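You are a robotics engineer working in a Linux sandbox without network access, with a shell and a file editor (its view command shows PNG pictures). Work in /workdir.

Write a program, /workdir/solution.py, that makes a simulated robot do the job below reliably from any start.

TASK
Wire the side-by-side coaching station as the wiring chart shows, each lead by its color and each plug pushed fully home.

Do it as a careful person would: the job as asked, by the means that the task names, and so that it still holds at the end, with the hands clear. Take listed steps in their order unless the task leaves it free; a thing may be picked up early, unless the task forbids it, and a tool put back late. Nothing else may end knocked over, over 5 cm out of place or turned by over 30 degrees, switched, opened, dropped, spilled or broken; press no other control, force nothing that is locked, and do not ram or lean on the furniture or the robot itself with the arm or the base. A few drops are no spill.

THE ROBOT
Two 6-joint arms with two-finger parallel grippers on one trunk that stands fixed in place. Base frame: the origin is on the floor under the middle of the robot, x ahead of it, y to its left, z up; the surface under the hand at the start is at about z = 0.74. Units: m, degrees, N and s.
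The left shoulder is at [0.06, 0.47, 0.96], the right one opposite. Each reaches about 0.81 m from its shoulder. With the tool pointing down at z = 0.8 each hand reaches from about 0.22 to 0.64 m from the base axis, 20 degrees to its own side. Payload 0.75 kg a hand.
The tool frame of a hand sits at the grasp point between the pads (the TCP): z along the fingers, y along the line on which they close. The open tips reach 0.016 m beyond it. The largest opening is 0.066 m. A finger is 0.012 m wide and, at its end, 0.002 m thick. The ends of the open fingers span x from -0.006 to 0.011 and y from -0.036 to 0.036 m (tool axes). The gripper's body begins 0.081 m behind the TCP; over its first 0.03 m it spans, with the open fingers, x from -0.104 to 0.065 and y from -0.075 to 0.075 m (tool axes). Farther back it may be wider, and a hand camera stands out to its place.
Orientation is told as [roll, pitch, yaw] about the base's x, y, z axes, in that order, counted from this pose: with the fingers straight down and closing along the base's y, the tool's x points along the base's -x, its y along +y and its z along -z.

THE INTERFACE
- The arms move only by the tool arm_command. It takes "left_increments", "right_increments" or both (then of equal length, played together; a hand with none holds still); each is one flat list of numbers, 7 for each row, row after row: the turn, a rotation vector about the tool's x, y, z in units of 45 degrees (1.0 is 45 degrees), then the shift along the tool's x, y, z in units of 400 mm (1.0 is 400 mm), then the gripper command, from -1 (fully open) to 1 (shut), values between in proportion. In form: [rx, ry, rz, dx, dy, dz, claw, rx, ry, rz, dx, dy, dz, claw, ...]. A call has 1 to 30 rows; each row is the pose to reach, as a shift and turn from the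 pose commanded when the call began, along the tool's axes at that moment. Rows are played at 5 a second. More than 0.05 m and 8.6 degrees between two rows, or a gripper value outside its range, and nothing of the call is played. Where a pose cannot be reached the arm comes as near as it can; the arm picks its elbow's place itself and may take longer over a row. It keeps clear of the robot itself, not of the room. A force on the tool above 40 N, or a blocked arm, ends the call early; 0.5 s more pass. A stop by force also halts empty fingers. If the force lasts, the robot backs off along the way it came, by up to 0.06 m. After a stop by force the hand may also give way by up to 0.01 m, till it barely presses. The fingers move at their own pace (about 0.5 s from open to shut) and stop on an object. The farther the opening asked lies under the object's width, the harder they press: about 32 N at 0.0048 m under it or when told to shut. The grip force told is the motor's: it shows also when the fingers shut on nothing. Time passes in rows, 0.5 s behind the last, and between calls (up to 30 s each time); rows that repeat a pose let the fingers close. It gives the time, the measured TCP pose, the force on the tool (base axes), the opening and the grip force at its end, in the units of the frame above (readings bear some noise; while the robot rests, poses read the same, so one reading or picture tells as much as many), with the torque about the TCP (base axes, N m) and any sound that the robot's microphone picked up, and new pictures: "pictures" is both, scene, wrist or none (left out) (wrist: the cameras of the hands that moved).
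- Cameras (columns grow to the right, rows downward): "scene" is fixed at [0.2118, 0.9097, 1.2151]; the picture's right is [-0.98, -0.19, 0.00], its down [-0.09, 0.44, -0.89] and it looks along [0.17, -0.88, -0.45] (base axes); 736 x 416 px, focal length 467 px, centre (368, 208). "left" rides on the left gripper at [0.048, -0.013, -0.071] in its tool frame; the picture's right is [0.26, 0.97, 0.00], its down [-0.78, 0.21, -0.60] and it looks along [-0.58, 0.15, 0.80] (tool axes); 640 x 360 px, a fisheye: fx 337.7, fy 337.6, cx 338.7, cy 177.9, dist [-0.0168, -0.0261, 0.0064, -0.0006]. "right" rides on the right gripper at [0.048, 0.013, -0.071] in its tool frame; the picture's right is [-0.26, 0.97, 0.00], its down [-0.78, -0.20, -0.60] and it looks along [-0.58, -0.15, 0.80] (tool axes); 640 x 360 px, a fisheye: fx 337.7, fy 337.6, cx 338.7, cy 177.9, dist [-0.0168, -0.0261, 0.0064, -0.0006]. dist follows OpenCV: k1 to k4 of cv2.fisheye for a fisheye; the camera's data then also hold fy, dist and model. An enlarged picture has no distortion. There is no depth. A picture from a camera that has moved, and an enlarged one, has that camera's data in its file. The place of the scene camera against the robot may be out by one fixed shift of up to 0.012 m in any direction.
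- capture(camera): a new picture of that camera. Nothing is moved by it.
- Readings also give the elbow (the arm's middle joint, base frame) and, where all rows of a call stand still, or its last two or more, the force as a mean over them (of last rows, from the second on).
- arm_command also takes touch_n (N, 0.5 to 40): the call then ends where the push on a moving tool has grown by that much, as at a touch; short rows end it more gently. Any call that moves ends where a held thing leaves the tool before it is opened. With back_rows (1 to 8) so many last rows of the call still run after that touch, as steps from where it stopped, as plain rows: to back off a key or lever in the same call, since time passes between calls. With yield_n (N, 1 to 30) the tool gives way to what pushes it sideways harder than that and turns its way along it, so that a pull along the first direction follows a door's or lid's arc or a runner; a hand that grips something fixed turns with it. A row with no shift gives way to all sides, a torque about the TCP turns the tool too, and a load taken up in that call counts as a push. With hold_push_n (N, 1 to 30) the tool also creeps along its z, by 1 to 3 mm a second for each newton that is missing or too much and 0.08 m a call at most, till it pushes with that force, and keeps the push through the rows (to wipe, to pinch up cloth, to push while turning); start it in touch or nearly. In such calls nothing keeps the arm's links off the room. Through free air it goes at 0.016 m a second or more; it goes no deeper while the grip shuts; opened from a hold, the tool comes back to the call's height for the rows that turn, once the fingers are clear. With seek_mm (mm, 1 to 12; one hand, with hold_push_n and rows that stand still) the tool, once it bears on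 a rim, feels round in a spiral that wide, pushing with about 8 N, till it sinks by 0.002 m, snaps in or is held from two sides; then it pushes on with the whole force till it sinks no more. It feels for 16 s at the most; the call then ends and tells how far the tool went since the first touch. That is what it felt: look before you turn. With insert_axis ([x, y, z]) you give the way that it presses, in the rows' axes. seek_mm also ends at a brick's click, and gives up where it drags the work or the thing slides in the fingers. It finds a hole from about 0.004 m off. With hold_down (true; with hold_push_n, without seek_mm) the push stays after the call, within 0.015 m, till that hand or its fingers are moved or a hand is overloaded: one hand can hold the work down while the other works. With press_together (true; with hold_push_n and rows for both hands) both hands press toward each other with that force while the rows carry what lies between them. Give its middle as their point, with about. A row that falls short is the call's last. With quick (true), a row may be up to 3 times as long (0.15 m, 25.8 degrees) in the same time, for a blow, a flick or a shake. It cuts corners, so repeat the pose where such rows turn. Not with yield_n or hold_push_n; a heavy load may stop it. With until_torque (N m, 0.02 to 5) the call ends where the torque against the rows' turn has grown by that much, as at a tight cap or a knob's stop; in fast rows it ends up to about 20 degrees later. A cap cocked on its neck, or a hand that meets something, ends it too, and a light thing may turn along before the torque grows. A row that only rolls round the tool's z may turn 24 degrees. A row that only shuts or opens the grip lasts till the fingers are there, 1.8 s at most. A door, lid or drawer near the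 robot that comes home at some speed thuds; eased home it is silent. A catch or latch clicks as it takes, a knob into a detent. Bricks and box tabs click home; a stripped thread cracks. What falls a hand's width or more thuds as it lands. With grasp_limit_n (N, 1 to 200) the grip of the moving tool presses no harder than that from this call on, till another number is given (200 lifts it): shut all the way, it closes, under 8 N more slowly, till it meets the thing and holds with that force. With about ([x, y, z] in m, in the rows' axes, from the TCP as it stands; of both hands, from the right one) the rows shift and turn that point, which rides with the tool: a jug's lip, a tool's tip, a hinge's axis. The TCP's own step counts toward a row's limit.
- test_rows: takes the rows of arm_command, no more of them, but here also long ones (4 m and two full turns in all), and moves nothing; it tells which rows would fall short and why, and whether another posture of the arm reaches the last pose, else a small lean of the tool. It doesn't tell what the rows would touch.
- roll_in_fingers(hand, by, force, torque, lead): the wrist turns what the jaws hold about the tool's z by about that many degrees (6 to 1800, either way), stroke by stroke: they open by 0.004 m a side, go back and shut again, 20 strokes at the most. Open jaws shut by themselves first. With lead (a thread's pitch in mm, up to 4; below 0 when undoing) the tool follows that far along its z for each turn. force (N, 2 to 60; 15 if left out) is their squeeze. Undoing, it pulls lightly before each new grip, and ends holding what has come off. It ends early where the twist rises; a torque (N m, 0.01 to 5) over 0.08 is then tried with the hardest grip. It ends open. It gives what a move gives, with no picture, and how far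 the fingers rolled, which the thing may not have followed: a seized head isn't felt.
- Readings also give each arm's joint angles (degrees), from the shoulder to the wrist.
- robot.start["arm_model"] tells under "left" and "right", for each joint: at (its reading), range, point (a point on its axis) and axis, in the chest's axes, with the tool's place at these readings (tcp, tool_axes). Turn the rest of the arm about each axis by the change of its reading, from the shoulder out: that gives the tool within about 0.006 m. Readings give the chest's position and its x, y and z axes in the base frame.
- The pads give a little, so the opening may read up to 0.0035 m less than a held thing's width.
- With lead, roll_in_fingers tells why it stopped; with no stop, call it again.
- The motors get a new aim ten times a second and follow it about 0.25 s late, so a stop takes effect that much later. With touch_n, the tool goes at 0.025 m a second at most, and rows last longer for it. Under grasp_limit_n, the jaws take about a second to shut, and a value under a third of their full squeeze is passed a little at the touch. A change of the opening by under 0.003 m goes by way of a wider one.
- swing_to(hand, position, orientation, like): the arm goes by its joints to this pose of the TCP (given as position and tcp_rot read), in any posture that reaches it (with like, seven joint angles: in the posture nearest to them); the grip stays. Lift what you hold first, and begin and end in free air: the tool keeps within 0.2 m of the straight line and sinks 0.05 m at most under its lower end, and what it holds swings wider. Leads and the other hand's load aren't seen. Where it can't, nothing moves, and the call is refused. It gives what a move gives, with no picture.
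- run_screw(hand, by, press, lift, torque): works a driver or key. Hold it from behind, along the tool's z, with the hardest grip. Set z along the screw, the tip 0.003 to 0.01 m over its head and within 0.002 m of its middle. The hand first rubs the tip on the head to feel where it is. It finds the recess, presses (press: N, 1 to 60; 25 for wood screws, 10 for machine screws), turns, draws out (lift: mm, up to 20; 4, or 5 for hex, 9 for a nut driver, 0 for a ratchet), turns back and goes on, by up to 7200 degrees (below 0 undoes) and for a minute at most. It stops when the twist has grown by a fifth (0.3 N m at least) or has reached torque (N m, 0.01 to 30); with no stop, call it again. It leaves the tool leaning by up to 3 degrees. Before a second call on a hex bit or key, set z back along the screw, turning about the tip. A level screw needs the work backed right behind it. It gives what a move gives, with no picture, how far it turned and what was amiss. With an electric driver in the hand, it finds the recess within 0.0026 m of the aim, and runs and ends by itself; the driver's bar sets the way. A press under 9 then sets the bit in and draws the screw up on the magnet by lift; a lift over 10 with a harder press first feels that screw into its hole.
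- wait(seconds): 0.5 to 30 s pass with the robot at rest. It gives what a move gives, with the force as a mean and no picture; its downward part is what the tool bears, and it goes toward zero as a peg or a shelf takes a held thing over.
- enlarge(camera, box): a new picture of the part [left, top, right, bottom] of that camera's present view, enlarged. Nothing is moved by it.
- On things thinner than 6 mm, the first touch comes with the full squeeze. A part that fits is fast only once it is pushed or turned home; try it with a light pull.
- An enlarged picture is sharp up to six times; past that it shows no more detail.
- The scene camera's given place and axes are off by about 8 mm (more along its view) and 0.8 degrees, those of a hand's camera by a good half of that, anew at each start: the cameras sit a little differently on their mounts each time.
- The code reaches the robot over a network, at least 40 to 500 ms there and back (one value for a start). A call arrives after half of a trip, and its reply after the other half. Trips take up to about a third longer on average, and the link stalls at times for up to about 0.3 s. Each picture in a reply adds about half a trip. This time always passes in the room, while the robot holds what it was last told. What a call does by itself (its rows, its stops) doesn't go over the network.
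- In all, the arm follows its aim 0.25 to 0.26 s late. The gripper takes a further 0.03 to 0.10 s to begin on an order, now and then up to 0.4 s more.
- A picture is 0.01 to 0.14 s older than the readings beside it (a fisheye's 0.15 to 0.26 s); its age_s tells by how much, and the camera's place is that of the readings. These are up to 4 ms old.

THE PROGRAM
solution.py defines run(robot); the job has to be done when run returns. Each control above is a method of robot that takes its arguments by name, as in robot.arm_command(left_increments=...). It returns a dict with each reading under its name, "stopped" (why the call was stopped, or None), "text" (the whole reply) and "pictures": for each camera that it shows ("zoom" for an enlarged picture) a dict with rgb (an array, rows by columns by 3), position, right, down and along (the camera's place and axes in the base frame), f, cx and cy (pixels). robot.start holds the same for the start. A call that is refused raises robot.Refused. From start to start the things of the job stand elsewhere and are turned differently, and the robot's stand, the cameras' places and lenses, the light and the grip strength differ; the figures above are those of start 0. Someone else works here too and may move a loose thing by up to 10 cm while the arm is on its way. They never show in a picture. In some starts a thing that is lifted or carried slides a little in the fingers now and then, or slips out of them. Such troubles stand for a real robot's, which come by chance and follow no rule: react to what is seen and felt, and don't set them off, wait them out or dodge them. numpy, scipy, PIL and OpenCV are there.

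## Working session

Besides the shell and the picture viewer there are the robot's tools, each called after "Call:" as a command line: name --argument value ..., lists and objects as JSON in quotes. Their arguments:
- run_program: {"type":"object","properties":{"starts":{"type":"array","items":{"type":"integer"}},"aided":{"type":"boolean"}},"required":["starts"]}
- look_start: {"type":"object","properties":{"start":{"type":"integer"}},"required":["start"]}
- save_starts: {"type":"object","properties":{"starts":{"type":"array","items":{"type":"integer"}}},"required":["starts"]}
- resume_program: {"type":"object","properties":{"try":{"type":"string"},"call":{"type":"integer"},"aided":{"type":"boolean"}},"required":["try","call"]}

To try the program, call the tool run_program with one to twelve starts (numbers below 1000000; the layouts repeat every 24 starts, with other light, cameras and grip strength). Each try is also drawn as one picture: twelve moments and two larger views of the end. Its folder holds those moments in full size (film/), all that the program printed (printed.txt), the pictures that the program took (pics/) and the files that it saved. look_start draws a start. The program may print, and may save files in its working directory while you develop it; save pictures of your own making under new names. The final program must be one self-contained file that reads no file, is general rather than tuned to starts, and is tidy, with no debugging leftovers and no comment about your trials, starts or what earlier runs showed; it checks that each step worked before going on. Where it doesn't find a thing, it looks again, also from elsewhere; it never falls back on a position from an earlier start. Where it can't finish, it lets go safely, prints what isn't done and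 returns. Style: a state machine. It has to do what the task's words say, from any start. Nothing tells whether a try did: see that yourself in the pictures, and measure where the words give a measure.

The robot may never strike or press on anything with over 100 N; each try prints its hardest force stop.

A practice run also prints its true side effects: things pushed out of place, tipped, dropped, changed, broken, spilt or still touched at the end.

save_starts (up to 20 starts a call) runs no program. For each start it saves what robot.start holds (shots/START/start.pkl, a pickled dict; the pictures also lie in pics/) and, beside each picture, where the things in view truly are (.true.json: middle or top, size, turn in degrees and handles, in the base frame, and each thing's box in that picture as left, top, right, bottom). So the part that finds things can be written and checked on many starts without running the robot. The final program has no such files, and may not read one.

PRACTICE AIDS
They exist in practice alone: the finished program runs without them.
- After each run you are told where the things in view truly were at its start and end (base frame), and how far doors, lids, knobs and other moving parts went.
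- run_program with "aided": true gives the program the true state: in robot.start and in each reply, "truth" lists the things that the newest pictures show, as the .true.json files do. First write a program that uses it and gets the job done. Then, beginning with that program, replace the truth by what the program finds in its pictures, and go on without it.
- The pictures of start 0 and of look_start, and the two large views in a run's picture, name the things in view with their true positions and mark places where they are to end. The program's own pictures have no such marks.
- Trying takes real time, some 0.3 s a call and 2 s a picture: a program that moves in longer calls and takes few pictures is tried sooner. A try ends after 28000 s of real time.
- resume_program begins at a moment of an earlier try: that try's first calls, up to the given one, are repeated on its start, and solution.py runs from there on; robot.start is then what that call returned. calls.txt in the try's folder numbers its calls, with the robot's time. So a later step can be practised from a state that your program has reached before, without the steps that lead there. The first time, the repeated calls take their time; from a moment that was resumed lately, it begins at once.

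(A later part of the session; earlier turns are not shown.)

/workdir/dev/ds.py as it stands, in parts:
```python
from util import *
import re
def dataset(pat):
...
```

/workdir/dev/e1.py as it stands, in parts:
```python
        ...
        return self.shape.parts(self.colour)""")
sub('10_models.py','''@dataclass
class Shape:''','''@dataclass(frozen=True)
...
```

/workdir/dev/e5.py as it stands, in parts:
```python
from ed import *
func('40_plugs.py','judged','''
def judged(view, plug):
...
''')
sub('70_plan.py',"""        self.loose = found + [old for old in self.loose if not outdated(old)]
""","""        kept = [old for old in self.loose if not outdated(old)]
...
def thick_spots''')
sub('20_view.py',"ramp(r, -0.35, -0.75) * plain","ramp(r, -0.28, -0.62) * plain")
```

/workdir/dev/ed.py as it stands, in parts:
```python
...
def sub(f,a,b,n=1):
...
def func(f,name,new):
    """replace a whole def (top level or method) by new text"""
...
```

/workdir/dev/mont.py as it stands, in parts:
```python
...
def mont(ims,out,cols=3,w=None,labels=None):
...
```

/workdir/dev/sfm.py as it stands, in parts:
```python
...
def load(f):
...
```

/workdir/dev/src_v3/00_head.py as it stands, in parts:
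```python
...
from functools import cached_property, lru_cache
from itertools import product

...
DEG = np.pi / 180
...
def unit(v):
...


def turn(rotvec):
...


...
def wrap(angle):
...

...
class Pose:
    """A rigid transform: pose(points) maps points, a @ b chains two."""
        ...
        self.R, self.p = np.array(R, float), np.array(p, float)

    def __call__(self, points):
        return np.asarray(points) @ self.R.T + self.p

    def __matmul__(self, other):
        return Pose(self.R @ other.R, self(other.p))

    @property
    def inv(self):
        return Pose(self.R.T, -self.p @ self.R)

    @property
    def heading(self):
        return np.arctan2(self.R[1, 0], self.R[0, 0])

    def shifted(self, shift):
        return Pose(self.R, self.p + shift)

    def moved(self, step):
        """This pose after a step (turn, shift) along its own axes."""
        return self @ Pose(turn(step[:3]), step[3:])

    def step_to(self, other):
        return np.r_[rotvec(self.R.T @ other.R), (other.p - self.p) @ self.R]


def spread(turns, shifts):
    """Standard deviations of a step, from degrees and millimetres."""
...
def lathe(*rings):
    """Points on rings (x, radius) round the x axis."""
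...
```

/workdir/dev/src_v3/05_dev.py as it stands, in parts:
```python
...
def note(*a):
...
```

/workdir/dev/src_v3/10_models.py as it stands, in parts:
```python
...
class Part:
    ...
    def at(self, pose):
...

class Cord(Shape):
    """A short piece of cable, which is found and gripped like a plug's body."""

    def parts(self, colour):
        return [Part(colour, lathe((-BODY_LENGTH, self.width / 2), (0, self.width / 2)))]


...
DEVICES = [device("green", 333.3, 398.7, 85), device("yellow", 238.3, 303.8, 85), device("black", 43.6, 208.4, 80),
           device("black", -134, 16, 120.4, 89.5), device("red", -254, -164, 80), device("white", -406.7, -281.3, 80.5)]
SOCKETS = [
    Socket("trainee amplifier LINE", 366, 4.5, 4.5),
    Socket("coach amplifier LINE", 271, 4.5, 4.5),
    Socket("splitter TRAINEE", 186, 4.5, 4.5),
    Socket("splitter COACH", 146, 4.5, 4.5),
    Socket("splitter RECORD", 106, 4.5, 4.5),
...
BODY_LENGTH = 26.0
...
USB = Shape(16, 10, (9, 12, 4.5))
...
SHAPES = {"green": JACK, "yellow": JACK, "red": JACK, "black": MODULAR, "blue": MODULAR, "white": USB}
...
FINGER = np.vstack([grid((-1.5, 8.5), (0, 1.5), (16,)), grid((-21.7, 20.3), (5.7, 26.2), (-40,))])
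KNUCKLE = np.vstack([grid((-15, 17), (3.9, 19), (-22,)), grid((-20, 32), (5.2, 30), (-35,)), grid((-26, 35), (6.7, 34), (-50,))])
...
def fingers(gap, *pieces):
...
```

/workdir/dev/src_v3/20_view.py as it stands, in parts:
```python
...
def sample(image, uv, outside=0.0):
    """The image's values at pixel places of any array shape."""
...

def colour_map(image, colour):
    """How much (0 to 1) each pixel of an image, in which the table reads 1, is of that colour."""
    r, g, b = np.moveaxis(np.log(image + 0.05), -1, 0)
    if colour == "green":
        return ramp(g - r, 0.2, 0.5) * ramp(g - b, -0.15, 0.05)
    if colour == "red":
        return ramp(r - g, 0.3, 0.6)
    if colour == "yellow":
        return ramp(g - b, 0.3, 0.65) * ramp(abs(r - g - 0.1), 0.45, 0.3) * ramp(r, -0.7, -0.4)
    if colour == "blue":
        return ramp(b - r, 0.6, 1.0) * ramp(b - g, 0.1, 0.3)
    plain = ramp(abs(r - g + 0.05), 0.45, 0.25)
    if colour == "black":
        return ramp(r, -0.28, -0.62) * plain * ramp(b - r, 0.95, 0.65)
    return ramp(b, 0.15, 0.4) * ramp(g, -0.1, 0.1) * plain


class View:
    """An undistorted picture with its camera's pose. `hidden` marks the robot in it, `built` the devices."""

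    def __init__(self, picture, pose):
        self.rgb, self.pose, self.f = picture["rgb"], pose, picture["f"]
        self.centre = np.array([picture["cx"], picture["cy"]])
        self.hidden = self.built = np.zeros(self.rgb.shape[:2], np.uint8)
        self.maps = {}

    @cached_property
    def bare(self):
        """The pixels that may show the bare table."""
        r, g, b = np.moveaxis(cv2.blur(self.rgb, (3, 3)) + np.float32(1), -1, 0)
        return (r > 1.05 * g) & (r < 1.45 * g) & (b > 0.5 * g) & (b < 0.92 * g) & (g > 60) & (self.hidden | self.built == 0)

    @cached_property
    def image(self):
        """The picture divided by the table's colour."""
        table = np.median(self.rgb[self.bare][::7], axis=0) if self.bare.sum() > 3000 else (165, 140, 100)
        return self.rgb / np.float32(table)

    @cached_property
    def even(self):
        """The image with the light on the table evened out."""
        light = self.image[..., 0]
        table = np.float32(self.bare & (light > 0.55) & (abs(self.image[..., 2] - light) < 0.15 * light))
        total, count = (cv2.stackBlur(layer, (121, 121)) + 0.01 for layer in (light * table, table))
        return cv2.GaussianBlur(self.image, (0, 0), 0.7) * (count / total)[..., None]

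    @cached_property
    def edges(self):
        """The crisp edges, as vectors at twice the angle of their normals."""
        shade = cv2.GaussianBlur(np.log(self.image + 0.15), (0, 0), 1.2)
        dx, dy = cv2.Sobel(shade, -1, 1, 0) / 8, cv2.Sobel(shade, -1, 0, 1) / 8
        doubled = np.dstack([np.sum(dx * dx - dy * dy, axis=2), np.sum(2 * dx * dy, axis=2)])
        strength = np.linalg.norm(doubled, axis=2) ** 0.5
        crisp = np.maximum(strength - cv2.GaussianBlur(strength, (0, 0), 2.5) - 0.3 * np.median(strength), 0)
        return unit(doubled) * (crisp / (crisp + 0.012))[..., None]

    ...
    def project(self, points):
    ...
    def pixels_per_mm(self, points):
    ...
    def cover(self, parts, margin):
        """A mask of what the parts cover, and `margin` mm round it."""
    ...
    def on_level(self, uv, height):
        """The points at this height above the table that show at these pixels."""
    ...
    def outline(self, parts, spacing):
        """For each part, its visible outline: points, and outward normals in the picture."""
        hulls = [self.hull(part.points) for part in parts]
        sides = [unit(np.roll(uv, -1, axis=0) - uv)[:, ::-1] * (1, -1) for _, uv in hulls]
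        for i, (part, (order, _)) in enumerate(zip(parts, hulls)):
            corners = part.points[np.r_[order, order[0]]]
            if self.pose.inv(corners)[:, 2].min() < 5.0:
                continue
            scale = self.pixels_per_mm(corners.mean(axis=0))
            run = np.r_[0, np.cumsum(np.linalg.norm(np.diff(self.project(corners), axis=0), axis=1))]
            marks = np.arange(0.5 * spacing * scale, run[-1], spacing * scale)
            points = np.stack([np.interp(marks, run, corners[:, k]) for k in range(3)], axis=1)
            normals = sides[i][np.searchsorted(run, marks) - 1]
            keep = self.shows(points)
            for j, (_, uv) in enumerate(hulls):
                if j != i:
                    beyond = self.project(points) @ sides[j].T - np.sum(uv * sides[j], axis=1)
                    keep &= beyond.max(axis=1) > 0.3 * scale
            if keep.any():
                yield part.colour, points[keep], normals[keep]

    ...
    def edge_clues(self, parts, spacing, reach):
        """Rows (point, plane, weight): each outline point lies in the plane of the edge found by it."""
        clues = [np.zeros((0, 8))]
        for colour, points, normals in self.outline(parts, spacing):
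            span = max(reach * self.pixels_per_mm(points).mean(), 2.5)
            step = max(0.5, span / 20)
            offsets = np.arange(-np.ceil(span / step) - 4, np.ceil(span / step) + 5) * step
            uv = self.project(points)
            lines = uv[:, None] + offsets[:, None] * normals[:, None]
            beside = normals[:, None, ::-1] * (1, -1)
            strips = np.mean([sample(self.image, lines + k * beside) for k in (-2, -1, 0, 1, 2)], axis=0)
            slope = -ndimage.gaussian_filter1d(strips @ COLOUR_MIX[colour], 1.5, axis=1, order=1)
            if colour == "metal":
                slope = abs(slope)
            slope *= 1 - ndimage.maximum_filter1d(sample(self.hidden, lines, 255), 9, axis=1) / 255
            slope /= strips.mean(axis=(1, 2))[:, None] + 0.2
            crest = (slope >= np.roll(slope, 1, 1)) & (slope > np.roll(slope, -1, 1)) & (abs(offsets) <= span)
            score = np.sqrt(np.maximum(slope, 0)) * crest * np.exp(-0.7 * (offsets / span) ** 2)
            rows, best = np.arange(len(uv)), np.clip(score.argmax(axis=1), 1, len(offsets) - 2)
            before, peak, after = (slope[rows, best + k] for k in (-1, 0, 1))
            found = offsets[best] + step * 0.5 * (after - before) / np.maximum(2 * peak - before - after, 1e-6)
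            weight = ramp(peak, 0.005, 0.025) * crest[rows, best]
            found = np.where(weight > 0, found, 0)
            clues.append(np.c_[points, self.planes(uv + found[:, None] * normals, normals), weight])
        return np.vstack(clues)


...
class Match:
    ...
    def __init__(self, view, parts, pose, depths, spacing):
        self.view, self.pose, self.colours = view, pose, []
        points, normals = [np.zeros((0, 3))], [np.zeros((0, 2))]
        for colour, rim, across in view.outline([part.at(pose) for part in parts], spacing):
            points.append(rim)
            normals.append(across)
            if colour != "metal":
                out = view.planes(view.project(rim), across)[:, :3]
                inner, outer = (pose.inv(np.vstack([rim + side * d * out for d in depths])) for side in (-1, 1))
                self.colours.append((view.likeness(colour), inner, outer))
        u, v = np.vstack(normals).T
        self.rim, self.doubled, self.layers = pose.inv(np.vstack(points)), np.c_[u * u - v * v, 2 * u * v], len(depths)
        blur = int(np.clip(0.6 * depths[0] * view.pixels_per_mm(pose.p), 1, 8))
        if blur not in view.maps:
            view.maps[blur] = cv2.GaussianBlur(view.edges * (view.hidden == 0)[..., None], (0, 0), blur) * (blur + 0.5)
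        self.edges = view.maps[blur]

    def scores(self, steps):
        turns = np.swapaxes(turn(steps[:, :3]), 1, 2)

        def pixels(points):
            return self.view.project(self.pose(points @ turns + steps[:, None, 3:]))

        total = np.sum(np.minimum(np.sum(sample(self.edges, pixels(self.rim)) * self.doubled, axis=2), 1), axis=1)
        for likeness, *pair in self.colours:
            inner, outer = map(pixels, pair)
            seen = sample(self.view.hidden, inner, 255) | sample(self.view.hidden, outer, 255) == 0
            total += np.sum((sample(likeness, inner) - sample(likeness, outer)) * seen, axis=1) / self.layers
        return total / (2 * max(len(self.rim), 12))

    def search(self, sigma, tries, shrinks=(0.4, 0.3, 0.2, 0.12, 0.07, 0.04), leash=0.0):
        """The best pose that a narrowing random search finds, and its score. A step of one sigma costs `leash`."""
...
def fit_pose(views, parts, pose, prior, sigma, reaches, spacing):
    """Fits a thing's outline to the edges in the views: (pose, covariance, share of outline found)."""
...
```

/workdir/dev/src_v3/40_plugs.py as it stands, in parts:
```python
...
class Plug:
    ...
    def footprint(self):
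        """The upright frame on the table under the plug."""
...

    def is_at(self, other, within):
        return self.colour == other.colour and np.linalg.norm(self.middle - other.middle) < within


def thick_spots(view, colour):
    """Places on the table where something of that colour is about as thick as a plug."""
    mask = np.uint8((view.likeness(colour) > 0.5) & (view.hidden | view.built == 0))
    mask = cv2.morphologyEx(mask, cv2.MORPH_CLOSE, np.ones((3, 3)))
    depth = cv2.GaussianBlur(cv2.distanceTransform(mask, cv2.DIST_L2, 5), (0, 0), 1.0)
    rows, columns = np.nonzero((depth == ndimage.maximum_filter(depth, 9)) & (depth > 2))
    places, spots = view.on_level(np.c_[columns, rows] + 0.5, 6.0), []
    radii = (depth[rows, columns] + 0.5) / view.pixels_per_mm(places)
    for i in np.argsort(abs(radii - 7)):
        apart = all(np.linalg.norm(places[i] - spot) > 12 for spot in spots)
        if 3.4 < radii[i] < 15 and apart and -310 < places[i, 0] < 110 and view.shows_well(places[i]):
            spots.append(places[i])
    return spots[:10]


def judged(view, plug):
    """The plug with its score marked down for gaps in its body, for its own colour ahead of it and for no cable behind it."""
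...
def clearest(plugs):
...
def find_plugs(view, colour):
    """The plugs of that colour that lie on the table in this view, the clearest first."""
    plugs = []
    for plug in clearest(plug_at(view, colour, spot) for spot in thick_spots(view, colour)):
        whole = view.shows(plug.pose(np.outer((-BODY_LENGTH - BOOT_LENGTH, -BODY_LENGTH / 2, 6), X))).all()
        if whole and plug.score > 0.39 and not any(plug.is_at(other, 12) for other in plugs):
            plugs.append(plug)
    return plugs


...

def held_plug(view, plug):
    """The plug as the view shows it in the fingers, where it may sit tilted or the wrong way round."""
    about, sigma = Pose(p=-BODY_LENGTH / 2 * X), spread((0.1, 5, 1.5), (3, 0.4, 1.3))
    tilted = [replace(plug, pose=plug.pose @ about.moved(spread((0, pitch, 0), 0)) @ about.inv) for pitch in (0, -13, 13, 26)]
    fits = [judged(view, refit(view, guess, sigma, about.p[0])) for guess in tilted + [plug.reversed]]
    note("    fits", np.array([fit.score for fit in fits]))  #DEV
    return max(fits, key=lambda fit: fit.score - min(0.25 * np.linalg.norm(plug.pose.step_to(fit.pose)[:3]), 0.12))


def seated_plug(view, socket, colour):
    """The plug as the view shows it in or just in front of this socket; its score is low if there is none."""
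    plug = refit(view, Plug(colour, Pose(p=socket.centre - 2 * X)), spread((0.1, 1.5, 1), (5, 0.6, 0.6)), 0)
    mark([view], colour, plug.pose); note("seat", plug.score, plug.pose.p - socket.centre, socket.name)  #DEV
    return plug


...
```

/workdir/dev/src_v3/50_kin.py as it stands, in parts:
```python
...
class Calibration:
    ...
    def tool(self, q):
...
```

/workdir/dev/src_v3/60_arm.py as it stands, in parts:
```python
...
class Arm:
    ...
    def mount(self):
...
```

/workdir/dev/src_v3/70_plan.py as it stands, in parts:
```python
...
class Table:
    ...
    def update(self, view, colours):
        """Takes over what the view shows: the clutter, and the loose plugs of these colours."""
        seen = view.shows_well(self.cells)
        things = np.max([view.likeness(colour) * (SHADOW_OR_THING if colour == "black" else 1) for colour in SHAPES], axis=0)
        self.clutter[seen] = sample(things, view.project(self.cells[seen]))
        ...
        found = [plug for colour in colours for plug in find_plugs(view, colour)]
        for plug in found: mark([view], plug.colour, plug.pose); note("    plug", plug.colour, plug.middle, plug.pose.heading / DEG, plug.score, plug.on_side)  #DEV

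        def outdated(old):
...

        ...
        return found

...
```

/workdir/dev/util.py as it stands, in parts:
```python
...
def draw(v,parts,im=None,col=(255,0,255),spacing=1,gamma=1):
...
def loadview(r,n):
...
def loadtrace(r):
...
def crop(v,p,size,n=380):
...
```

View /workdir/v/a.png

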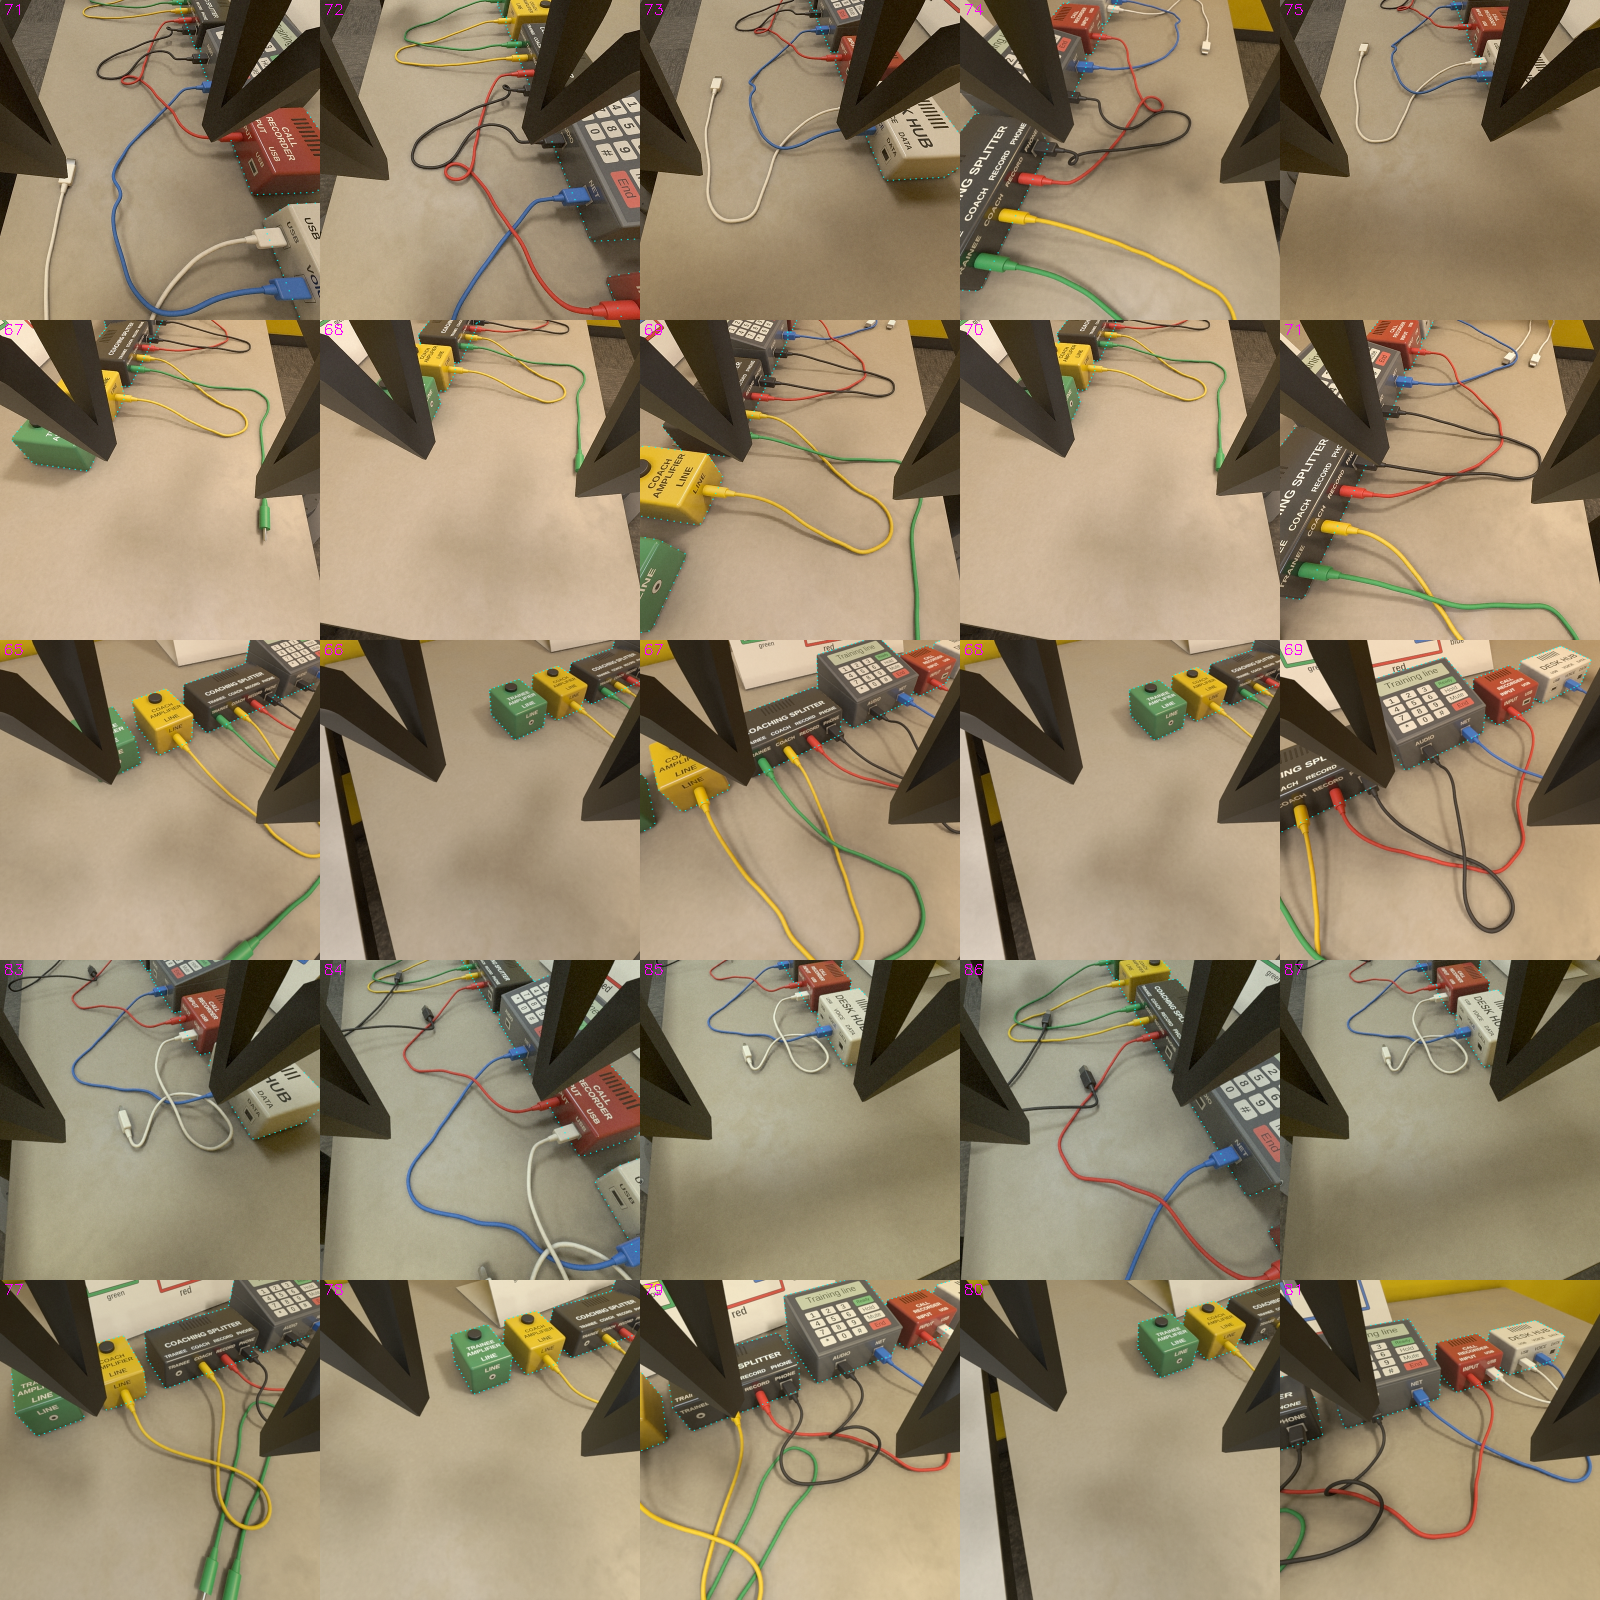

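```bash
cd /workdir/dev; cat > p1.py <<'E'
from ed import *
# ---- view
sub('20_view.py',"total, count = (cv2.stackBlur(layer, (121, 121)) + 0.01 for layer in (light * table, table))","total, count = (abs(cv2.stackBlur(layer, (121, 121))) + 0.01 for layer in (light * table, table))")
sub('20_view.py','''    @cached_property
    def edges(self):
        """The crisp edges, as vectors at twice the angle of their normals."""
        shade = cv2.GaussianBlur(np.log(self.image + 0.15), (0, 0), 1.2)
        dx, dy = cv2.Sobel(shade, -1, 1, 0) / 8, cv2.Sobel(shade, -1, 0, 1) / 8
        doubled = np.dstack([np.sum(dx * dx - dy * dy, axis=2), np.sum(2 * dx * dy, axis=2)])
        strength = np.linalg.norm(doubled, axis=2) ** 0.5
        crisp = np.maximum(strength - cv2.GaussianBlur(strength, (0, 0), 2.5) - 0.3 * np.median(strength), 0)
        return unit(doubled) * (crisp / (crisp + 0.012))[..., None]

    def likeness(self, colour):
        if colour not in self.maps:
            self.maps[colour] = np.float32(colour_map(self.even, colour))
        return self.maps[colour]
''','''    @remembered
    def slopes(self, blur):
        """How steeply the shade changes at each pixel, and which way: as a unit vector at twice that angle."""
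        shade = cv2.GaussianBlur(np.log(self.image + 0.15), (0, 0), blur)
        dx, dy = cv2.Sobel(shade, -1, 1, 0) / 8, cv2.Sobel(shade, -1, 0, 1) / 8
        doubled = np.dstack([np.sum(dx * dx - dy * dy, axis=2), np.sum(2 * dx * dy, axis=2)])
        return np.linalg.norm(doubled, axis=2) ** 0.5, unit(doubled)

    @remembered
    def crisp_edges(self, width):
        strength, way = self.slopes(1.2)
        crisp = np.maximum(strength - cv2.GaussianBlur(strength, (0, 0), 2.5) - 0.3 * np.median(strength), 0) * (self.hidden == 0)
        return cv2.GaussianBlur(way * (crisp / (crisp + 0.012))[..., None], (0, 0), width) * (width + 0.5)

    @cached_property
    def soft_edges(self):
        strength, way = self.slopes(1.2)
        return cv2.GaussianBlur(way * ((self.hidden == 0) * strength ** 2 / (strength ** 2 + 0.0004))[..., None], (0, 0), 1.5)

    @remembered
    def likeness(self, colour):
        return np.float32(colour_map(self.even, colour))

    @remembered
    def tone(self, colour):
        """A map that steps up into a thing of that colour, in light and in shade."""
        if colour == "white":
            return 0.4 * self.likeness(colour) + 1.5 * np.log(self.even[..., 2] + 0.05)
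        if colour == "black":
            return 0.4 * self.likeness(colour) - 0.9 * np.log(self.even[..., 0] + 0.05)
        return self.likeness(colour)
''')
sub('20_view.py','''class View:
''','''def remembered(method):
    """Has a view's method work out each of its maps only once."""
    def recall(view, key):
        if (method, key) not in view.maps:
            view.maps[method, key] = method(view, key)
        return view.maps[method, key]
    return recall


class View:
''')
sub('20_view.py','''        for i, (part, (order, _)) in enumerate(zip(parts, hulls)):''','''        distances = [np.linalg.norm(part.points.mean(axis=0) - self.pose.p) for part in parts]
        for i, (part, (order, _)) in enumerate(zip(parts, hulls)):''')
sub('20_view.py','''                if j != i:
''','''                if j != i and (distances[j] < distances[i] or "metal" not in (part.colour, parts[j].colour)):
''')
sub('20_view.py','''self.colours.append((view.likeness(colour), inner, outer))''','''self.colours.append((colour, inner, outer))''')
sub('20_view.py','''        u, v = np.vstack(normals).T
        self.rim, self.doubled, self.layers = pose.inv(np.vstack(points)), np.c_[u * u - v * v, 2 * u * v], len(depths)
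        blur = int(np.clip(0.6 * depths[0] * view.pixels_per_mm(pose.p), 1, 8))
        if blur not in view.maps:
            view.maps[blur] = cv2.GaussianBlur(view.edges * (view.hidden == 0)[..., None], (0, 0), blur) * (blur + 0.5)
        self.edges = view.maps[blur]
''','''        self.rim, self.ways, self.layers = pose.inv(np.vstack(points)), doubled(np.vstack(normals)), len(depths)
        self.edges = view.crisp_edges(int(np.clip(0.6 * depths[0] * view.pixels_per_mm(pose.p), 1, 8)))
        self.full_marks = 2 * max(len(self.rim), 12)

    def contrast(self, colour, inner, outer):
        return sample(self.view.likeness(colour), inner) - sample(self.view.likeness(colour), outer)

    def marks(self, pixels):
        total = np.sum(np.minimum(np.sum(sample(self.edges, pixels(self.rim)) * self.ways, axis=2), 1), axis=1)
        for colour, *pair in self.colours:
            inner, outer = map(pixels, pair)
            seen = sample(self.view.hidden, inner, 255) | sample(self.view.hidden, outer, 255) == 0
            total += np.sum(self.contrast(colour, inner, outer) * seen, axis=1) / self.layers
        return total
''')
func('20_view.py','scores','''
    def scores(self, steps):
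        turns = np.swapaxes(turn(steps[:, :3]), 1, 2)
        return self.marks(lambda points: self.view.project(self.pose(points @ turns + steps[:, None, 3:]))) / self.full_marks
''')
sub('20_view.py','''        doubled = np.dstack([np.sum(dx * dx - dy * dy, axis=2), np.sum(2 * dx * dy, axis=2)])
        return np.linalg.norm(doubled, axis=2) ** 0.5, unit(doubled)''','''        ways = doubled(dx, dy).sum(axis=2)
        return np.linalg.norm(ways, axis=2) ** 0.5, unit(ways)''')
sub('20_view.py',"doubled(np.vstack(normals))","doubled(*np.vstack(normals).T)")
sub('20_view.py','''def colour_map(''','''def doubled(u, v):
    """Vectors at twice the angle of these, which makes opposite ones alike."""
    return np.stack([u * u - v * v, 2 * u * v], axis=-1)


def colour_map(''')
# ---- models
sub('10_models.py','''

class Cord(Shape):''','''
    @cached_property
    def creases(self):
        """Places along the body's edges, each with the normals of the two faces that meet there."""
        middle, half = -BODY_LENGTH / 2 * X, np.array([BODY_LENGTH, self.width, self.height]) / 2 - 0.4
        if self.round:
            return np.array([(middle + (end + out) * half, end, out) for end in (-X, X) for out in lathe((0, 1))[::2]])
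        edges = [(a, b, abs(np.cross(a, b))) for a, b in combinations((X, Y, Z, -X, -Y, -Z), 2)]
        return np.array([(middle + (a + b) * half + k * along, a, b) for a, b, along in edges
                         for k in np.arange(1.5 - along @ half, along @ half - 1, 2)])


class Cord(Shape):''')
sub('10_models.py','''like a plug's body."""
''','''like a plug's body."""
    creases = np.zeros((0, 3, 3))
''')
sub('00_head.py',"import product","import combinations, product")
# ---- plugs
sub('40_plugs.py','''    @property
    def on_side(self):
        return abs(self.pose.R[2, 1]) > abs(self.pose.R[2, 2])

    @property
    def across(self):
        return self.shape.height if self.on_side else self.shape.width

    @property
    def upright(self):
        return self.shape.width if self.on_side else self.shape.height
''','''    @property
    def roll(self):
        """How far it is rolled from lying flat, either face up."""
        return 0.0 if self.shape.round else wrap(2 * np.arctan2(*self.pose.R[2, 1:])) / 2

    @property
    def points(self):
        return self.pose(np.vstack([part.points for part in self.parts]))

    @property
    def across(self):
        return self.span(self.footprint.R[:, 1])
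''')
sub('40_plugs.py','''    def is_at(self, other, within):''','''    def span(self, direction):
        return np.ptp(self.parts[0].points @ (direction @ self.pose.R))

    def placed(self, R, middle):
        return replace(self, pose=Pose(R, middle + R[:, 0] * BODY_LENGTH / 2))

    def is_at(self, other, within):''')
sub('40_plugs.py','''def thick_spots(''','''class PlugMatch(Match):
    """A match that also counts the edges between a plug's faces, and gives more for explaining a longer outline."""

    def __init__(self, view, plug, frame, depths=(0.8, 2), spacing=2):
        parts = [part.at(plug.pose) for part in plug.parts]
        super().__init__(view, [part.at(frame.inv) for part in parts], frame, depths, spacing)
        places, first, second = np.moveaxis(plug.shape.creases[::spacing // 2] @ plug.pose.R.T, 1, 0)
        places = places + plug.pose.p
        toward = unit(view.pose.p - places)
        seen = np.minimum(np.sum(first * toward, axis=1), np.sum(second * toward, axis=1)) > 0.2
        along = unit(view.project(places + np.cross(first, second)) - view.project(places))
        self.creases, self.crease_ways = frame.inv(places[seen]), -doubled(*along[seen].T)
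        self.full_marks = len(self.rim) + len(self.creases) / 2 + 100 / spacing

    def contrast(self, colour, inner, outer):
        return np.clip(sample(self.view.tone(colour), inner) - sample(self.view.tone(colour), outer), 0, TUNE["hi"])

    def marks(self, pixels):
        return super().marks(pixels) + np.sum(sample(self.view.soft_edges, pixels(self.creases)) * self.crease_ways, axis=(1, 2))


TUNE = dict(hi=0.7)


def fitted(view, plug, sigma, tries=200, shrinks=(0.5, 0.3), leash=0.0, axes=None):
    """The plug where it fits the view best, a step of about `sigma` away along its own axes or along these."""
    frame = Pose(plug.pose.R if axes is None else axes, plug.middle)
    pose, score = PlugMatch(view, plug, frame).search(sigma, tries, shrinks, leash)
    return replace(plug, pose=pose @ frame.inv @ plug.pose, score=score)


def thick_spots(''')
func('40_plugs.py','slid','''
def slid(view, plug):
    """The plug, shifted and turned a little on the table to where it fits the view best."""
    return fitted(view, plug, spread((0, 0, 4), (2.5, 1.2, 0)), 160, (0.5, 0.3, 0.15), axes=plug.footprint.R)
''')
func('40_plugs.py','plug_at','''
def laid(view, plug, heading, pitch, roll):
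    """The plug turned so and resting on the table, at the same place in the view."""
    plug = plug.placed(turn(heading * Z) @ turn(pitch * Y) @ turn(roll * X), plug.middle)
    return plug.placed(plug.pose.R, view.on_level(view.project([plug.middle]), plug.middle[2] - plug.points[:, 2].min())[0])


def plug_at(view, colour, spot):
    """The plug that, lying flat or on its side at about this spot, fits the view best."""
    plug, guesses = Plug(colour, Pose()).placed(np.eye(3), spot), []
    rolls = (0, np.pi / 2) if plug.shape is USB else (0,)
    for heading, roll in product(np.arange(0, 360, 20) * DEG, rolls):
        guess = laid(view, plug, heading, 0, roll)
        frame = Pose(guess.footprint.R, guess.middle)
        pose, score = PlugMatch(view, guess, frame, (2,), 4).search(spread((0, 0, 6), (5, 2, 0)), 100, (0.4,))
        guesses.append(Plug(colour, pose @ frame.inv @ guess.pose, score))
    plugs = clearest(slid(view, guess) for guess in clearest(guesses)[:2 * len(rolls) + 1])
    return clearest(judged(view, plug) for plug in plugs + [slid(view, plugs[0].reversed)])[0]
''')
func('40_plugs.py','propped','''
def lying_plug(view, plug):
    """The plug as a close view shows it: flat on the table, or else tilted and rolled as its cable holds it."""
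    rolls = (0,) if plug.shape.round else (0, 45, 90, 135)
    guesses = [slid(view, laid(view, plug, plug.pose.heading, pitch * DEG, roll * DEG))
               for pitch, roll in product((0, 14, 28, -14, -28), rolls)]
    flat = fitted(view, slid(view, guesses[0]), spread((0, 0, 1), (0.5, 0.3, 0)))
    sigma = spread((0 if plug.shape.round else 10, 4, 2), (1.5, 0.6, 1.5))
    free = clearest(fitted(view, fitted(view, guess, sigma), 0.4 * sigma) for guess in clearest(guesses)[:4])[0]
    TUNE["last"] = flat, free; note("    lying", flat.score, free.score, free.pitch / DEG, free.roll / DEG, free.middle[2])  #DEV
    alike = abs(free.pitch) < 5 * DEG and abs(free.roll) < 15 * DEG and free.middle[2] < flat.middle[2] + 4
    return flat if alike or flat.score > free.score - 0.04 else free
''')
func('40_plugs.py','refit','''
def refit(view, plug, sigma):
    """The plug fitted closely to the view, given that it is off by a step of about `sigma`."""
    return fitted(view, plug, sigma, 1000, (0.4, 0.3, 0.2, 0.12, 0.07), TUNE.get("leash", 0.02))
''')
func('40_plugs.py','held_plug','''
def held_plug(view, plug, margin):
    """The plug as the view shows it in the fingers: about as believed, unless another way fits better by this margin."""
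    kept, guesses = refit(view, plug, spread((0, 2, 1), (1.5, 0.4, 0.8))), []
    nearer = plug.pose.R @ unit(plug.pose.inv(view.pose.p) * (1, 0, 1))
    for pitch, depth in product((0, 14, 28, -14, -28, -45, -62), (0, -4, 4)):
        guess = plug.placed(plug.pose.R @ turn(pitch * DEG * Y), plug.middle + depth * nearer)
        guesses.append(fitted(view, guess, spread((0, 0, 1), (4, 0.4, 2)), 160))
    sigma = spread((0, 4, 1), (1.5, 0.3, 1.5))
    slipped = clearest(fitted(view, fitted(view, guess, sigma), 0.4 * sigma) for guess in clearest(guesses)[:3])[0]
    TUNE["last"] = kept, slipped; note("    fits", kept.score, slipped.score, plug.pose.step_to(slipped.pose) / spread(1, 1))  #DEV
    return slipped if slipped.score > kept.score + margin else kept
''')
sub('40_plugs.py',"spread((0.1, 1.5, 1), (5, 0.6, 0.6)), 0)","spread((0, 1.5, 1), (5, 0.6, 0.6)))")
E
python p1.py; bash build.sh; cat > h4.py <<'E'
from util import *
from multiprocessing import Pool
D=[d for d in pickle.load(open('d14.pkl','rb')) if d['tag']=='hover']
def one(d):
    v=loadview(d['run'],d['n']);v.built=v.cover(DEVICES,2);p0=Plug(d['c'],Pose(*d['pose']));t=time.process_time()
    b=lying_plug(v,p0);fl,fr=TUNE['last']
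    return b.pitch/DEG,b.roll/DEG,np.ptp(b.points[:,2]),b.points[:,2].min(),fl.score,fr.score,b is fl,time.process_time()-t,judged(v,b).score
if __name__=='__main__':
  cv2.setNumThreads(1);R=np.array(Pool(2).map(one,D))
  for d,r in zip(D,R):
    flat=abs(d['pitch'])<4 and d['z'][1]<SHAPES[d['c']].height+3.5
    if not(flat and r[6]) and not (SHAPES[d['c']].round and d['pitch']==0 and r[6]): print(d['run'][-2:],d['n'],d['c'],'true p',d['pitch'],np.round(d['z']),'est p %.0f r %.0f z %.0f %.0f  %.2f %.2f'%(r[0],r[1],r[3],r[3]+r[2],r[4],r[5]),'FLAT'*int(r[6]))
  print(R[:,7].mean())
  for c in SHAPES: print(c,np.percentile(R[[d['c']==c for d in D],8],(0,10,50,100)))
E
OMP_NUM_THREADS=1 python h4.py
```

```text
25 71 black true p -15 [-3. 24.] est p -14 r -89 z 0 22  0.47 0.73 
25 112 black true p -9 [-2. 21.] est p -11 r -87 z -0 21  0.44 0.66 
25 118 black true p -9 [-2. 21.] est p -10 r 88 z -0 20  0.45 0.70 
26 120 white true p 4 [-1. 13.] est p 5 r -3 z -0 13  0.65 0.70 
28 92 white true p -28 [-5. 33.] est p -28 r 58 z 1 30  0.49 0.74 
28 94 white true p -28 [-5. 32.] est p -27 r 43 z 1 28  0.34 0.81 
28 114 white true p -26 [-4. 31.] est p -27 r 36 z 0 27  0.36 0.82 
28 116 white true p -27 [-5. 33.] est p -29 r 62 z 1 30  0.50 0.76 
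29 61 black true p 10 [-2. 25.] est p 11 r -60 z 1 24  0.39 0.65 
29 67 black true p 0 [ 0. 20.] est p 1 r -42 z -0 18  0.48 0.79 
29 93 white true p 0 [ 0. 18.] est p -0 r 89 z -0 16  0.32 0.57 
29 121 white true p 0 [ 0. 16.] est p -0 r -90 z -0 16  0.35 0.75 
29 127 black true p 0 [ 0. 20.] est p -1 r -40 z -1 18  0.34 0.78 
30 71 black true p 11 [-3. 20.] est p 13 r 0 z 0 18  0.52 0.66 
31 107 white true p 7 [-1. 14.] est p 7 r -5 z -2 12  0.60 0.76 
37 43 black true p 5 [-1. 16.] est p -0 r 0 z 0 13  0.62 0.66 FLAT
44 56 black true p 0 [ 0. 20.] est p 1 r 53 z -1 18  0.43 0.72 
44 100 white true p -10 [-2. 23.] est p -13 r 80 z -0 22  0.35 0.73 
44 137 white true p 18 [-3. 23.] est p 16 r 9 z -2 16  0.46 0.73 
0.4340025239259257
green [0.66 0.67 0.71 0.75]
yellow [0.61 0.66 0.72 0.76]
red [0.64 0.68 0.74 0.76]
black [0.65 0.67 0.74 0.87]
blue [0.75 0.75 0.75 0.75]
white [0.43 0.61 0.75 0.86]
```

```bash
cd /workdir/dev; cat > h5.py <<'E'
from ds import *
from multiprocessing import Pool
D=[r for r in dataset(sys.argv[1]) if all('err' in r.get(k,{}) for k in('align','pushed')) and 'lifted' in r and r.get('snap')]
def near(v): v.hidden=v.cover([p.at(v.tool) for p in fingers(v.gap,FINGER,KNUCKLE) if p.points[:,1].mean()*(v.tool.inv(v.pose.p))[1]>0],.7);v.built=0*v.built;return v
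def one(r):
    tr=loadtrace(r['run']);k=min(tr,key=lambda x:abs(x[1]-r['gripped']['t']));held=Pose(k[7],k[8]).inv@r['gripped']['pose']
    vl=near(loadview(r['run'],r['lifted']['views'][0]));va=loadview(r['run'],r['align']['views'][0]);mount=vl.tool.inv@vl.pose;va.tool=va.pose@mount.inv;near(va)
    c=r['c'];L=SHAPES[c].tip[0];mid=(L-36)/2*X;e=r['pushed'];m=e['pose'](mid)+e['err'];s=min(SOCKETS,key=lambda s:abs(s.y-m[1]));off=m-s.centre-mid
    a=r['align'];yaw=(float(a['yaw'])-float(e['yaw'])+90)%180-90;tip=a['pose'](mid)+a['err']-off+(L+36)/2*np.array([1,yaw*DEG,-a['pitch']*DEG])
    out=[(va.tool@held)(L*X),a['pose'](L*X)];sc=[]
    p=held_plug(vl,Plug(c,vl.tool@held),.04);sc+=[x.score for x in TUNE['last']];h2=vl.tool.inv@p.pose;out.append((va.tool@h2)(L*X))
    p2=held_plug(va,Plug(c,va.tool@h2),.08);sc+=[x.score for x in TUNE['last']];out.append(p2.pose(L*X))
    b=r['before'];yaw=(float(b['yaw'])-float(e['yaw'])+90)%180-90;bt=b['pose'](mid)+b['err']-off+(L+36)/2*np.array([1,yaw*DEG,-b['pitch']*DEG])-s.centre
    return np.array(out)-tip,sc,bt,b['pose'](L*X)-s.centre,judged(vl,p).score
if __name__=='__main__':
  cv2.setNumThreads(1);TUNE.update(eval('dict(%s)'%sys.argv[2]));R=Pool(2).map(one,D);E=np.array([r[0] for r in R]);S=np.array([r[1] for r in R])
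  for c in('white','black','red green yellow'):
    k=np.array([d['c'] in c for d in D]);print(c,k.sum())
    for i,n in enumerate(('grip','old','lift','lift+align')): print('  ',n,'mean',E[k,i].mean(0),'sd',E[k,i].std(0),'max',abs(E[k,i,1:]).max(0))
    print('   slipped-kept',np.percentile(S[k,1]-S[k,0],(50,90,100)),np.percentile(S[k,3]-S[k,2],(50,90,100)),'kept',np.percentile(S[k,0],(0,10,50)),np.percentile(S[k,2],(0,10,50)))
  B=np.array([r[2] for r in R]);C=np.array([r[3] for r in R]);print('true before',B.mean(0),B.std(0),'believed',C.mean(0),C.std(0),'diff',(B-C).mean(0),(B-C).std(0))
E
OMP_NUM_THREADS=1 python h5.py '014*' ""
```

```text
white 21
   grip mean [ 0.39  0.34 -1.23] sd [1.76 0.69 1.85] max [1.81 6.04]
   old mean [ 0.74  0.12 -1.05] sd [1.04 0.64 1.76] max [1.15 6.28]
   lift mean [ 1.17  0.15 -0.8 ] sd [0.75 0.6  1.12] max [1.22 3.56]
   lift+align mean [ 1.04  0.18 -0.76] sd [0.73 0.62 1.05] max [1.14 3.51]
   slipped-kept [0.04 0.1  0.18] [0.02 0.03 0.04] kept [0.29 0.34 0.39] [0.37 0.48 0.56]
black 17
   grip mean [ 0.37 -0.36 -0.66] sd [1.59 0.67 1.43] max [1.69 3.38]
   old mean [ 1.42 -0.26 -0.26] sd [0.64 0.6  1.14] max [1.62 3.16]
   lift mean [ 0.9  -0.37  0.03] sd [1.19 0.64 1.26] max [1.5  3.87]
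   lift+align mean [ 1.01 -0.33 -0.41] sd [1.21 0.63 0.86] max [1.39 2.04]
   slipped-kept [0.03 0.07 0.08] [0.02 0.06 0.12] kept [0.3  0.47 0.51] [0.25 0.45 0.49]
red green yellow 63
   grip mean [ 0.74  0.18 -0.92] sd [1.17 0.76 0.77] max [1.9 2.7]
   old mean [ 0.35  0.38 -0.12] sd [0.64 0.72 0.71] max [1.86 2.16]
   lift mean [ 0.92  0.25 -0.75] sd [0.88 0.8  0.88] max [2.4  3.51]
   lift+align mean [ 0.85  0.33 -0.58] sd [0.85 0.8  0.85] max [2.53 3.58]
   slipped-kept [0.02 0.04 0.08] [0.02 0.04 0.07] kept [0.26 0.37 0.48] [0.27 0.38 0.46]
true before [-3.37 -0.07  0.15] [0.99 0.79 1.12] believed [-2.76  0.09 -0.16] [0.56 0.5  0.61] diff [-0.61 -0.16  0.31] [0.85 0.67 1.09]
```

```bash
cd /workdir/dev; python - <<'E'
from ed import *
sub('40_plugs.py','''    return slipped if slipped.score > kept.score + margin else kept''','''    best, believed = (slipped, slipped) if slipped.score > kept.score + margin else (kept, plug if TUNE.get("pri", 1) else kept)
    about = Pose(p=-BODY_LENGTH / 2 * X)
    parts, sigma = [part.at(about.inv) for part in plug.parts], spread((0.1, 2, 1.5), (2, 0.4, 0.7))
    return replace(best, pose=fit_pose([view], parts, best.pose @ about, believed.pose @ about, sigma, (1.0, 0.6), 1)[0] @ about.inv)''')
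sub('20_view.py','''if colour == "metal":
                slope''','''if colour in ("metal", TUNE.get("abs")):
                slope''')
E
bash build.sh; for o in "" "pri=0,abs='white'"; do OMP_NUM_THREADS=1 python h5.py '014*' "$o" | grep -E "lift"; done
```

```text
   lift mean [ 1.23  0.05 -0.92] sd [0.71 0.66 1.13] max [1.39 3.83]
   lift+align mean [ 0.72  0.21 -0.62] sd [0.6  0.62 0.99] max [1.12 3.28]
   lift mean [ 1.08 -0.4  -0.1 ] sd [0.94 0.61 1.17] max [1.69 3.42]
   lift+align mean [ 1.44 -0.23 -0.6 ] sd [0.9  0.64 0.98] max [1.46 2.92]
   lift mean [ 0.64  0.25 -0.55] sd [0.74 0.8  0.79] max [2.15 3.22]
   lift+align mean [ 0.49  0.39 -0.25] sd [0.68 0.75 0.71] max [2.12 2.73]
   lift mean [ 1.    0.1  -0.75] sd [0.65 0.62 1.05] max [1.29 3.38]
   lift+align mean [ 0.67  0.23 -0.57] sd [0.64 0.61 0.98] max [1.1  3.17]
   lift mean [ 1.06 -0.4  -0.1 ] sd [0.94 0.6  1.17] max [1.67 3.42]
   lift+align mean [ 1.43 -0.2  -0.59] sd [0.9  0.63 0.98] max [1.39 2.92]
   lift mean [ 0.62  0.25 -0.52] sd [0.75 0.8  0.81] max [2.15 3.22]
   lift+align mean [ 0.46  0.38 -0.21] sd [0.68 0.75 0.73] max [2.05 2.57]
```

```bash
cd /workdir/dev; python - <<'E'
from ed import *
sub('40_plugs.py','''    best, believed = (slipped, slipped) if slipped.score > kept.score + margin else (kept, plug if TUNE.get("pri", 1) else kept)
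    about = Pose(p=-BODY_LENGTH / 2 * X)
    parts, sigma = [part.at(about.inv) for part in plug.parts], spread((0.1, 2, 1.5), (2, 0.4, 0.7))
    return replace(best, pose=fit_pose([view], parts, best.pose @ about, believed.pose @ about, sigma, (1.0, 0.6), 1)[0] @ about.inv)''','''    return sharpened(view, slipped if slipped.score > kept.score + margin else kept, spread((0.1, 2, 1.5), (2, 0.4, 0.7)))''')
sub('40_plugs.py','''def held_plug(''','''def sharpened(view, plug, sigma):
    """The plug with its outline drawn onto the very edges."""
    frame = Pose(plug.pose.R, plug.middle)
    within = frame.inv @ plug.pose
    return replace(plug, pose=fit_pose([view], [part.at(within) for part in plug.parts], frame, frame, sigma, (1.0, 0.6), 1)[0] @ within)


def held_plug(''')
sub('20_view.py','''if colour in ("metal", TUNE.get("abs")):''','''if colour == "metal":''')
sub('40_plugs.py','TUNE.get("leash", 0.02)','0.02')
sub('40_plugs.py','plug.score > 0.39 and','plug.score > TUNE.get("least", 0.45) and')
sub('70_plan.py',', plug.on_side)  #DEV',', plug.roll / DEG)  #DEV')
E
bash build.sh; cat > h6.py <<'E'
from ds import *
from multiprocessing import Pool
def searchviews(pat):
  o=[]
  for d in sorted(glob.glob('/workdir/runs/'+pat)):
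    seated={}
    for l in open(d+'/log.txt'):
      b=l[7:].split()
      if b and b[0]=='==': st=b
      if 'heard: snap' in l: seated[' '.join(st[3:-1])]=st[2]
      if len(b)>2 and b[1]=='view' and st[1] in('survey','search'): o.append((d.split('/')[-1],int(b[2]),st[1],st[2],dict(seated)))
  return o
def prep(r,n,seated):
  v=loadview(r,n);v.built=v.cover(DEVICES,2)|v.cover([p.at(Pose(p=s.centre)) for s in SOCKETS if s.name in seated for p in SHAPES[seated[s.name]].parts('red')],3);return v
def one(a):
  r,n,st,col,seated=a;v=prep(r,n,seated);o=[]
  for c in (SHAPES if st=='survey' else [col]):
    t=time.process_time()
    for p in find_plugs(v,c):
      cr=crop(v,p.middle,70,120);im=draw(cr,[q.at(p.pose) for q in p.parts],spacing=4,gamma=.8)
      o.append((c,p.score,r[-2:],n,im[::-1,::-1].copy(),p.middle))
    o.append(('time',time.process_time()-t,c))
  return o
if __name__=='__main__':
  cv2.setNumThreads(1);TUNE.update(least=.25,**eval('dict(%s)'%sys.argv[2]));V=searchviews(sys.argv[1]);print(len(V))
  R=sum(Pool(2).map(one,V,4),[]);pickle.dump(R,open('det.pkl','wb'))
  for c in SHAPES: print(c,np.histogram([r[1] for r in R if r[0]==c],np.arange(.25,.9,.05))[0],'time %.2f'%np.mean([r[1] for r in R if r[0]=='time' and r[2]==c]))
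E
cat > h7.py <<'E'
from util import *
R=pickle.load(open('det.pkl','rb'));S=[]
for a in sys.argv[1:]:
  c,lo,hi=a.split(',');S+=sorted([r for r in R if r[0] in c and float(lo)<r[1]<float(hi)],key=lambda r:-r[1])
mont([r[4] for r in S],'/workdir/v/a.png',13,120,[f"{r[1]:.2f} {r[2]},{r[3]}" for r in S]);print(len(S))
E
time OMP_NUM_THREADS=1 python h6.py '014*' ""
```

```text
480
green [ 0  0  0  1  8  6 20 14 10  1  0  0] time 0.20
yellow [ 0  0  0  1  1  6  6 29 11  3  0  0] time 0.18
red [ 0  1  0  0  0  2 11 40 20  1  0  0] time 0.23
black [68 36 20  8 12 17 18 14 19 14  6  0] time 0.60
blue [ 0  0  0  0  1  1  4 12 26  6  3  1] time 0.18
white [43 33  6  8  6  3 19  9 33 21  7 10] time 0.66
real	2m56.342s
user	5m39.150s
sys	0m4.039s
```

```bash
cd /workdir/dev; python h7.py black,0.33,0.55 white,0.32,0.58 greenyellowredblue,0,0.5
```

```text
140
```

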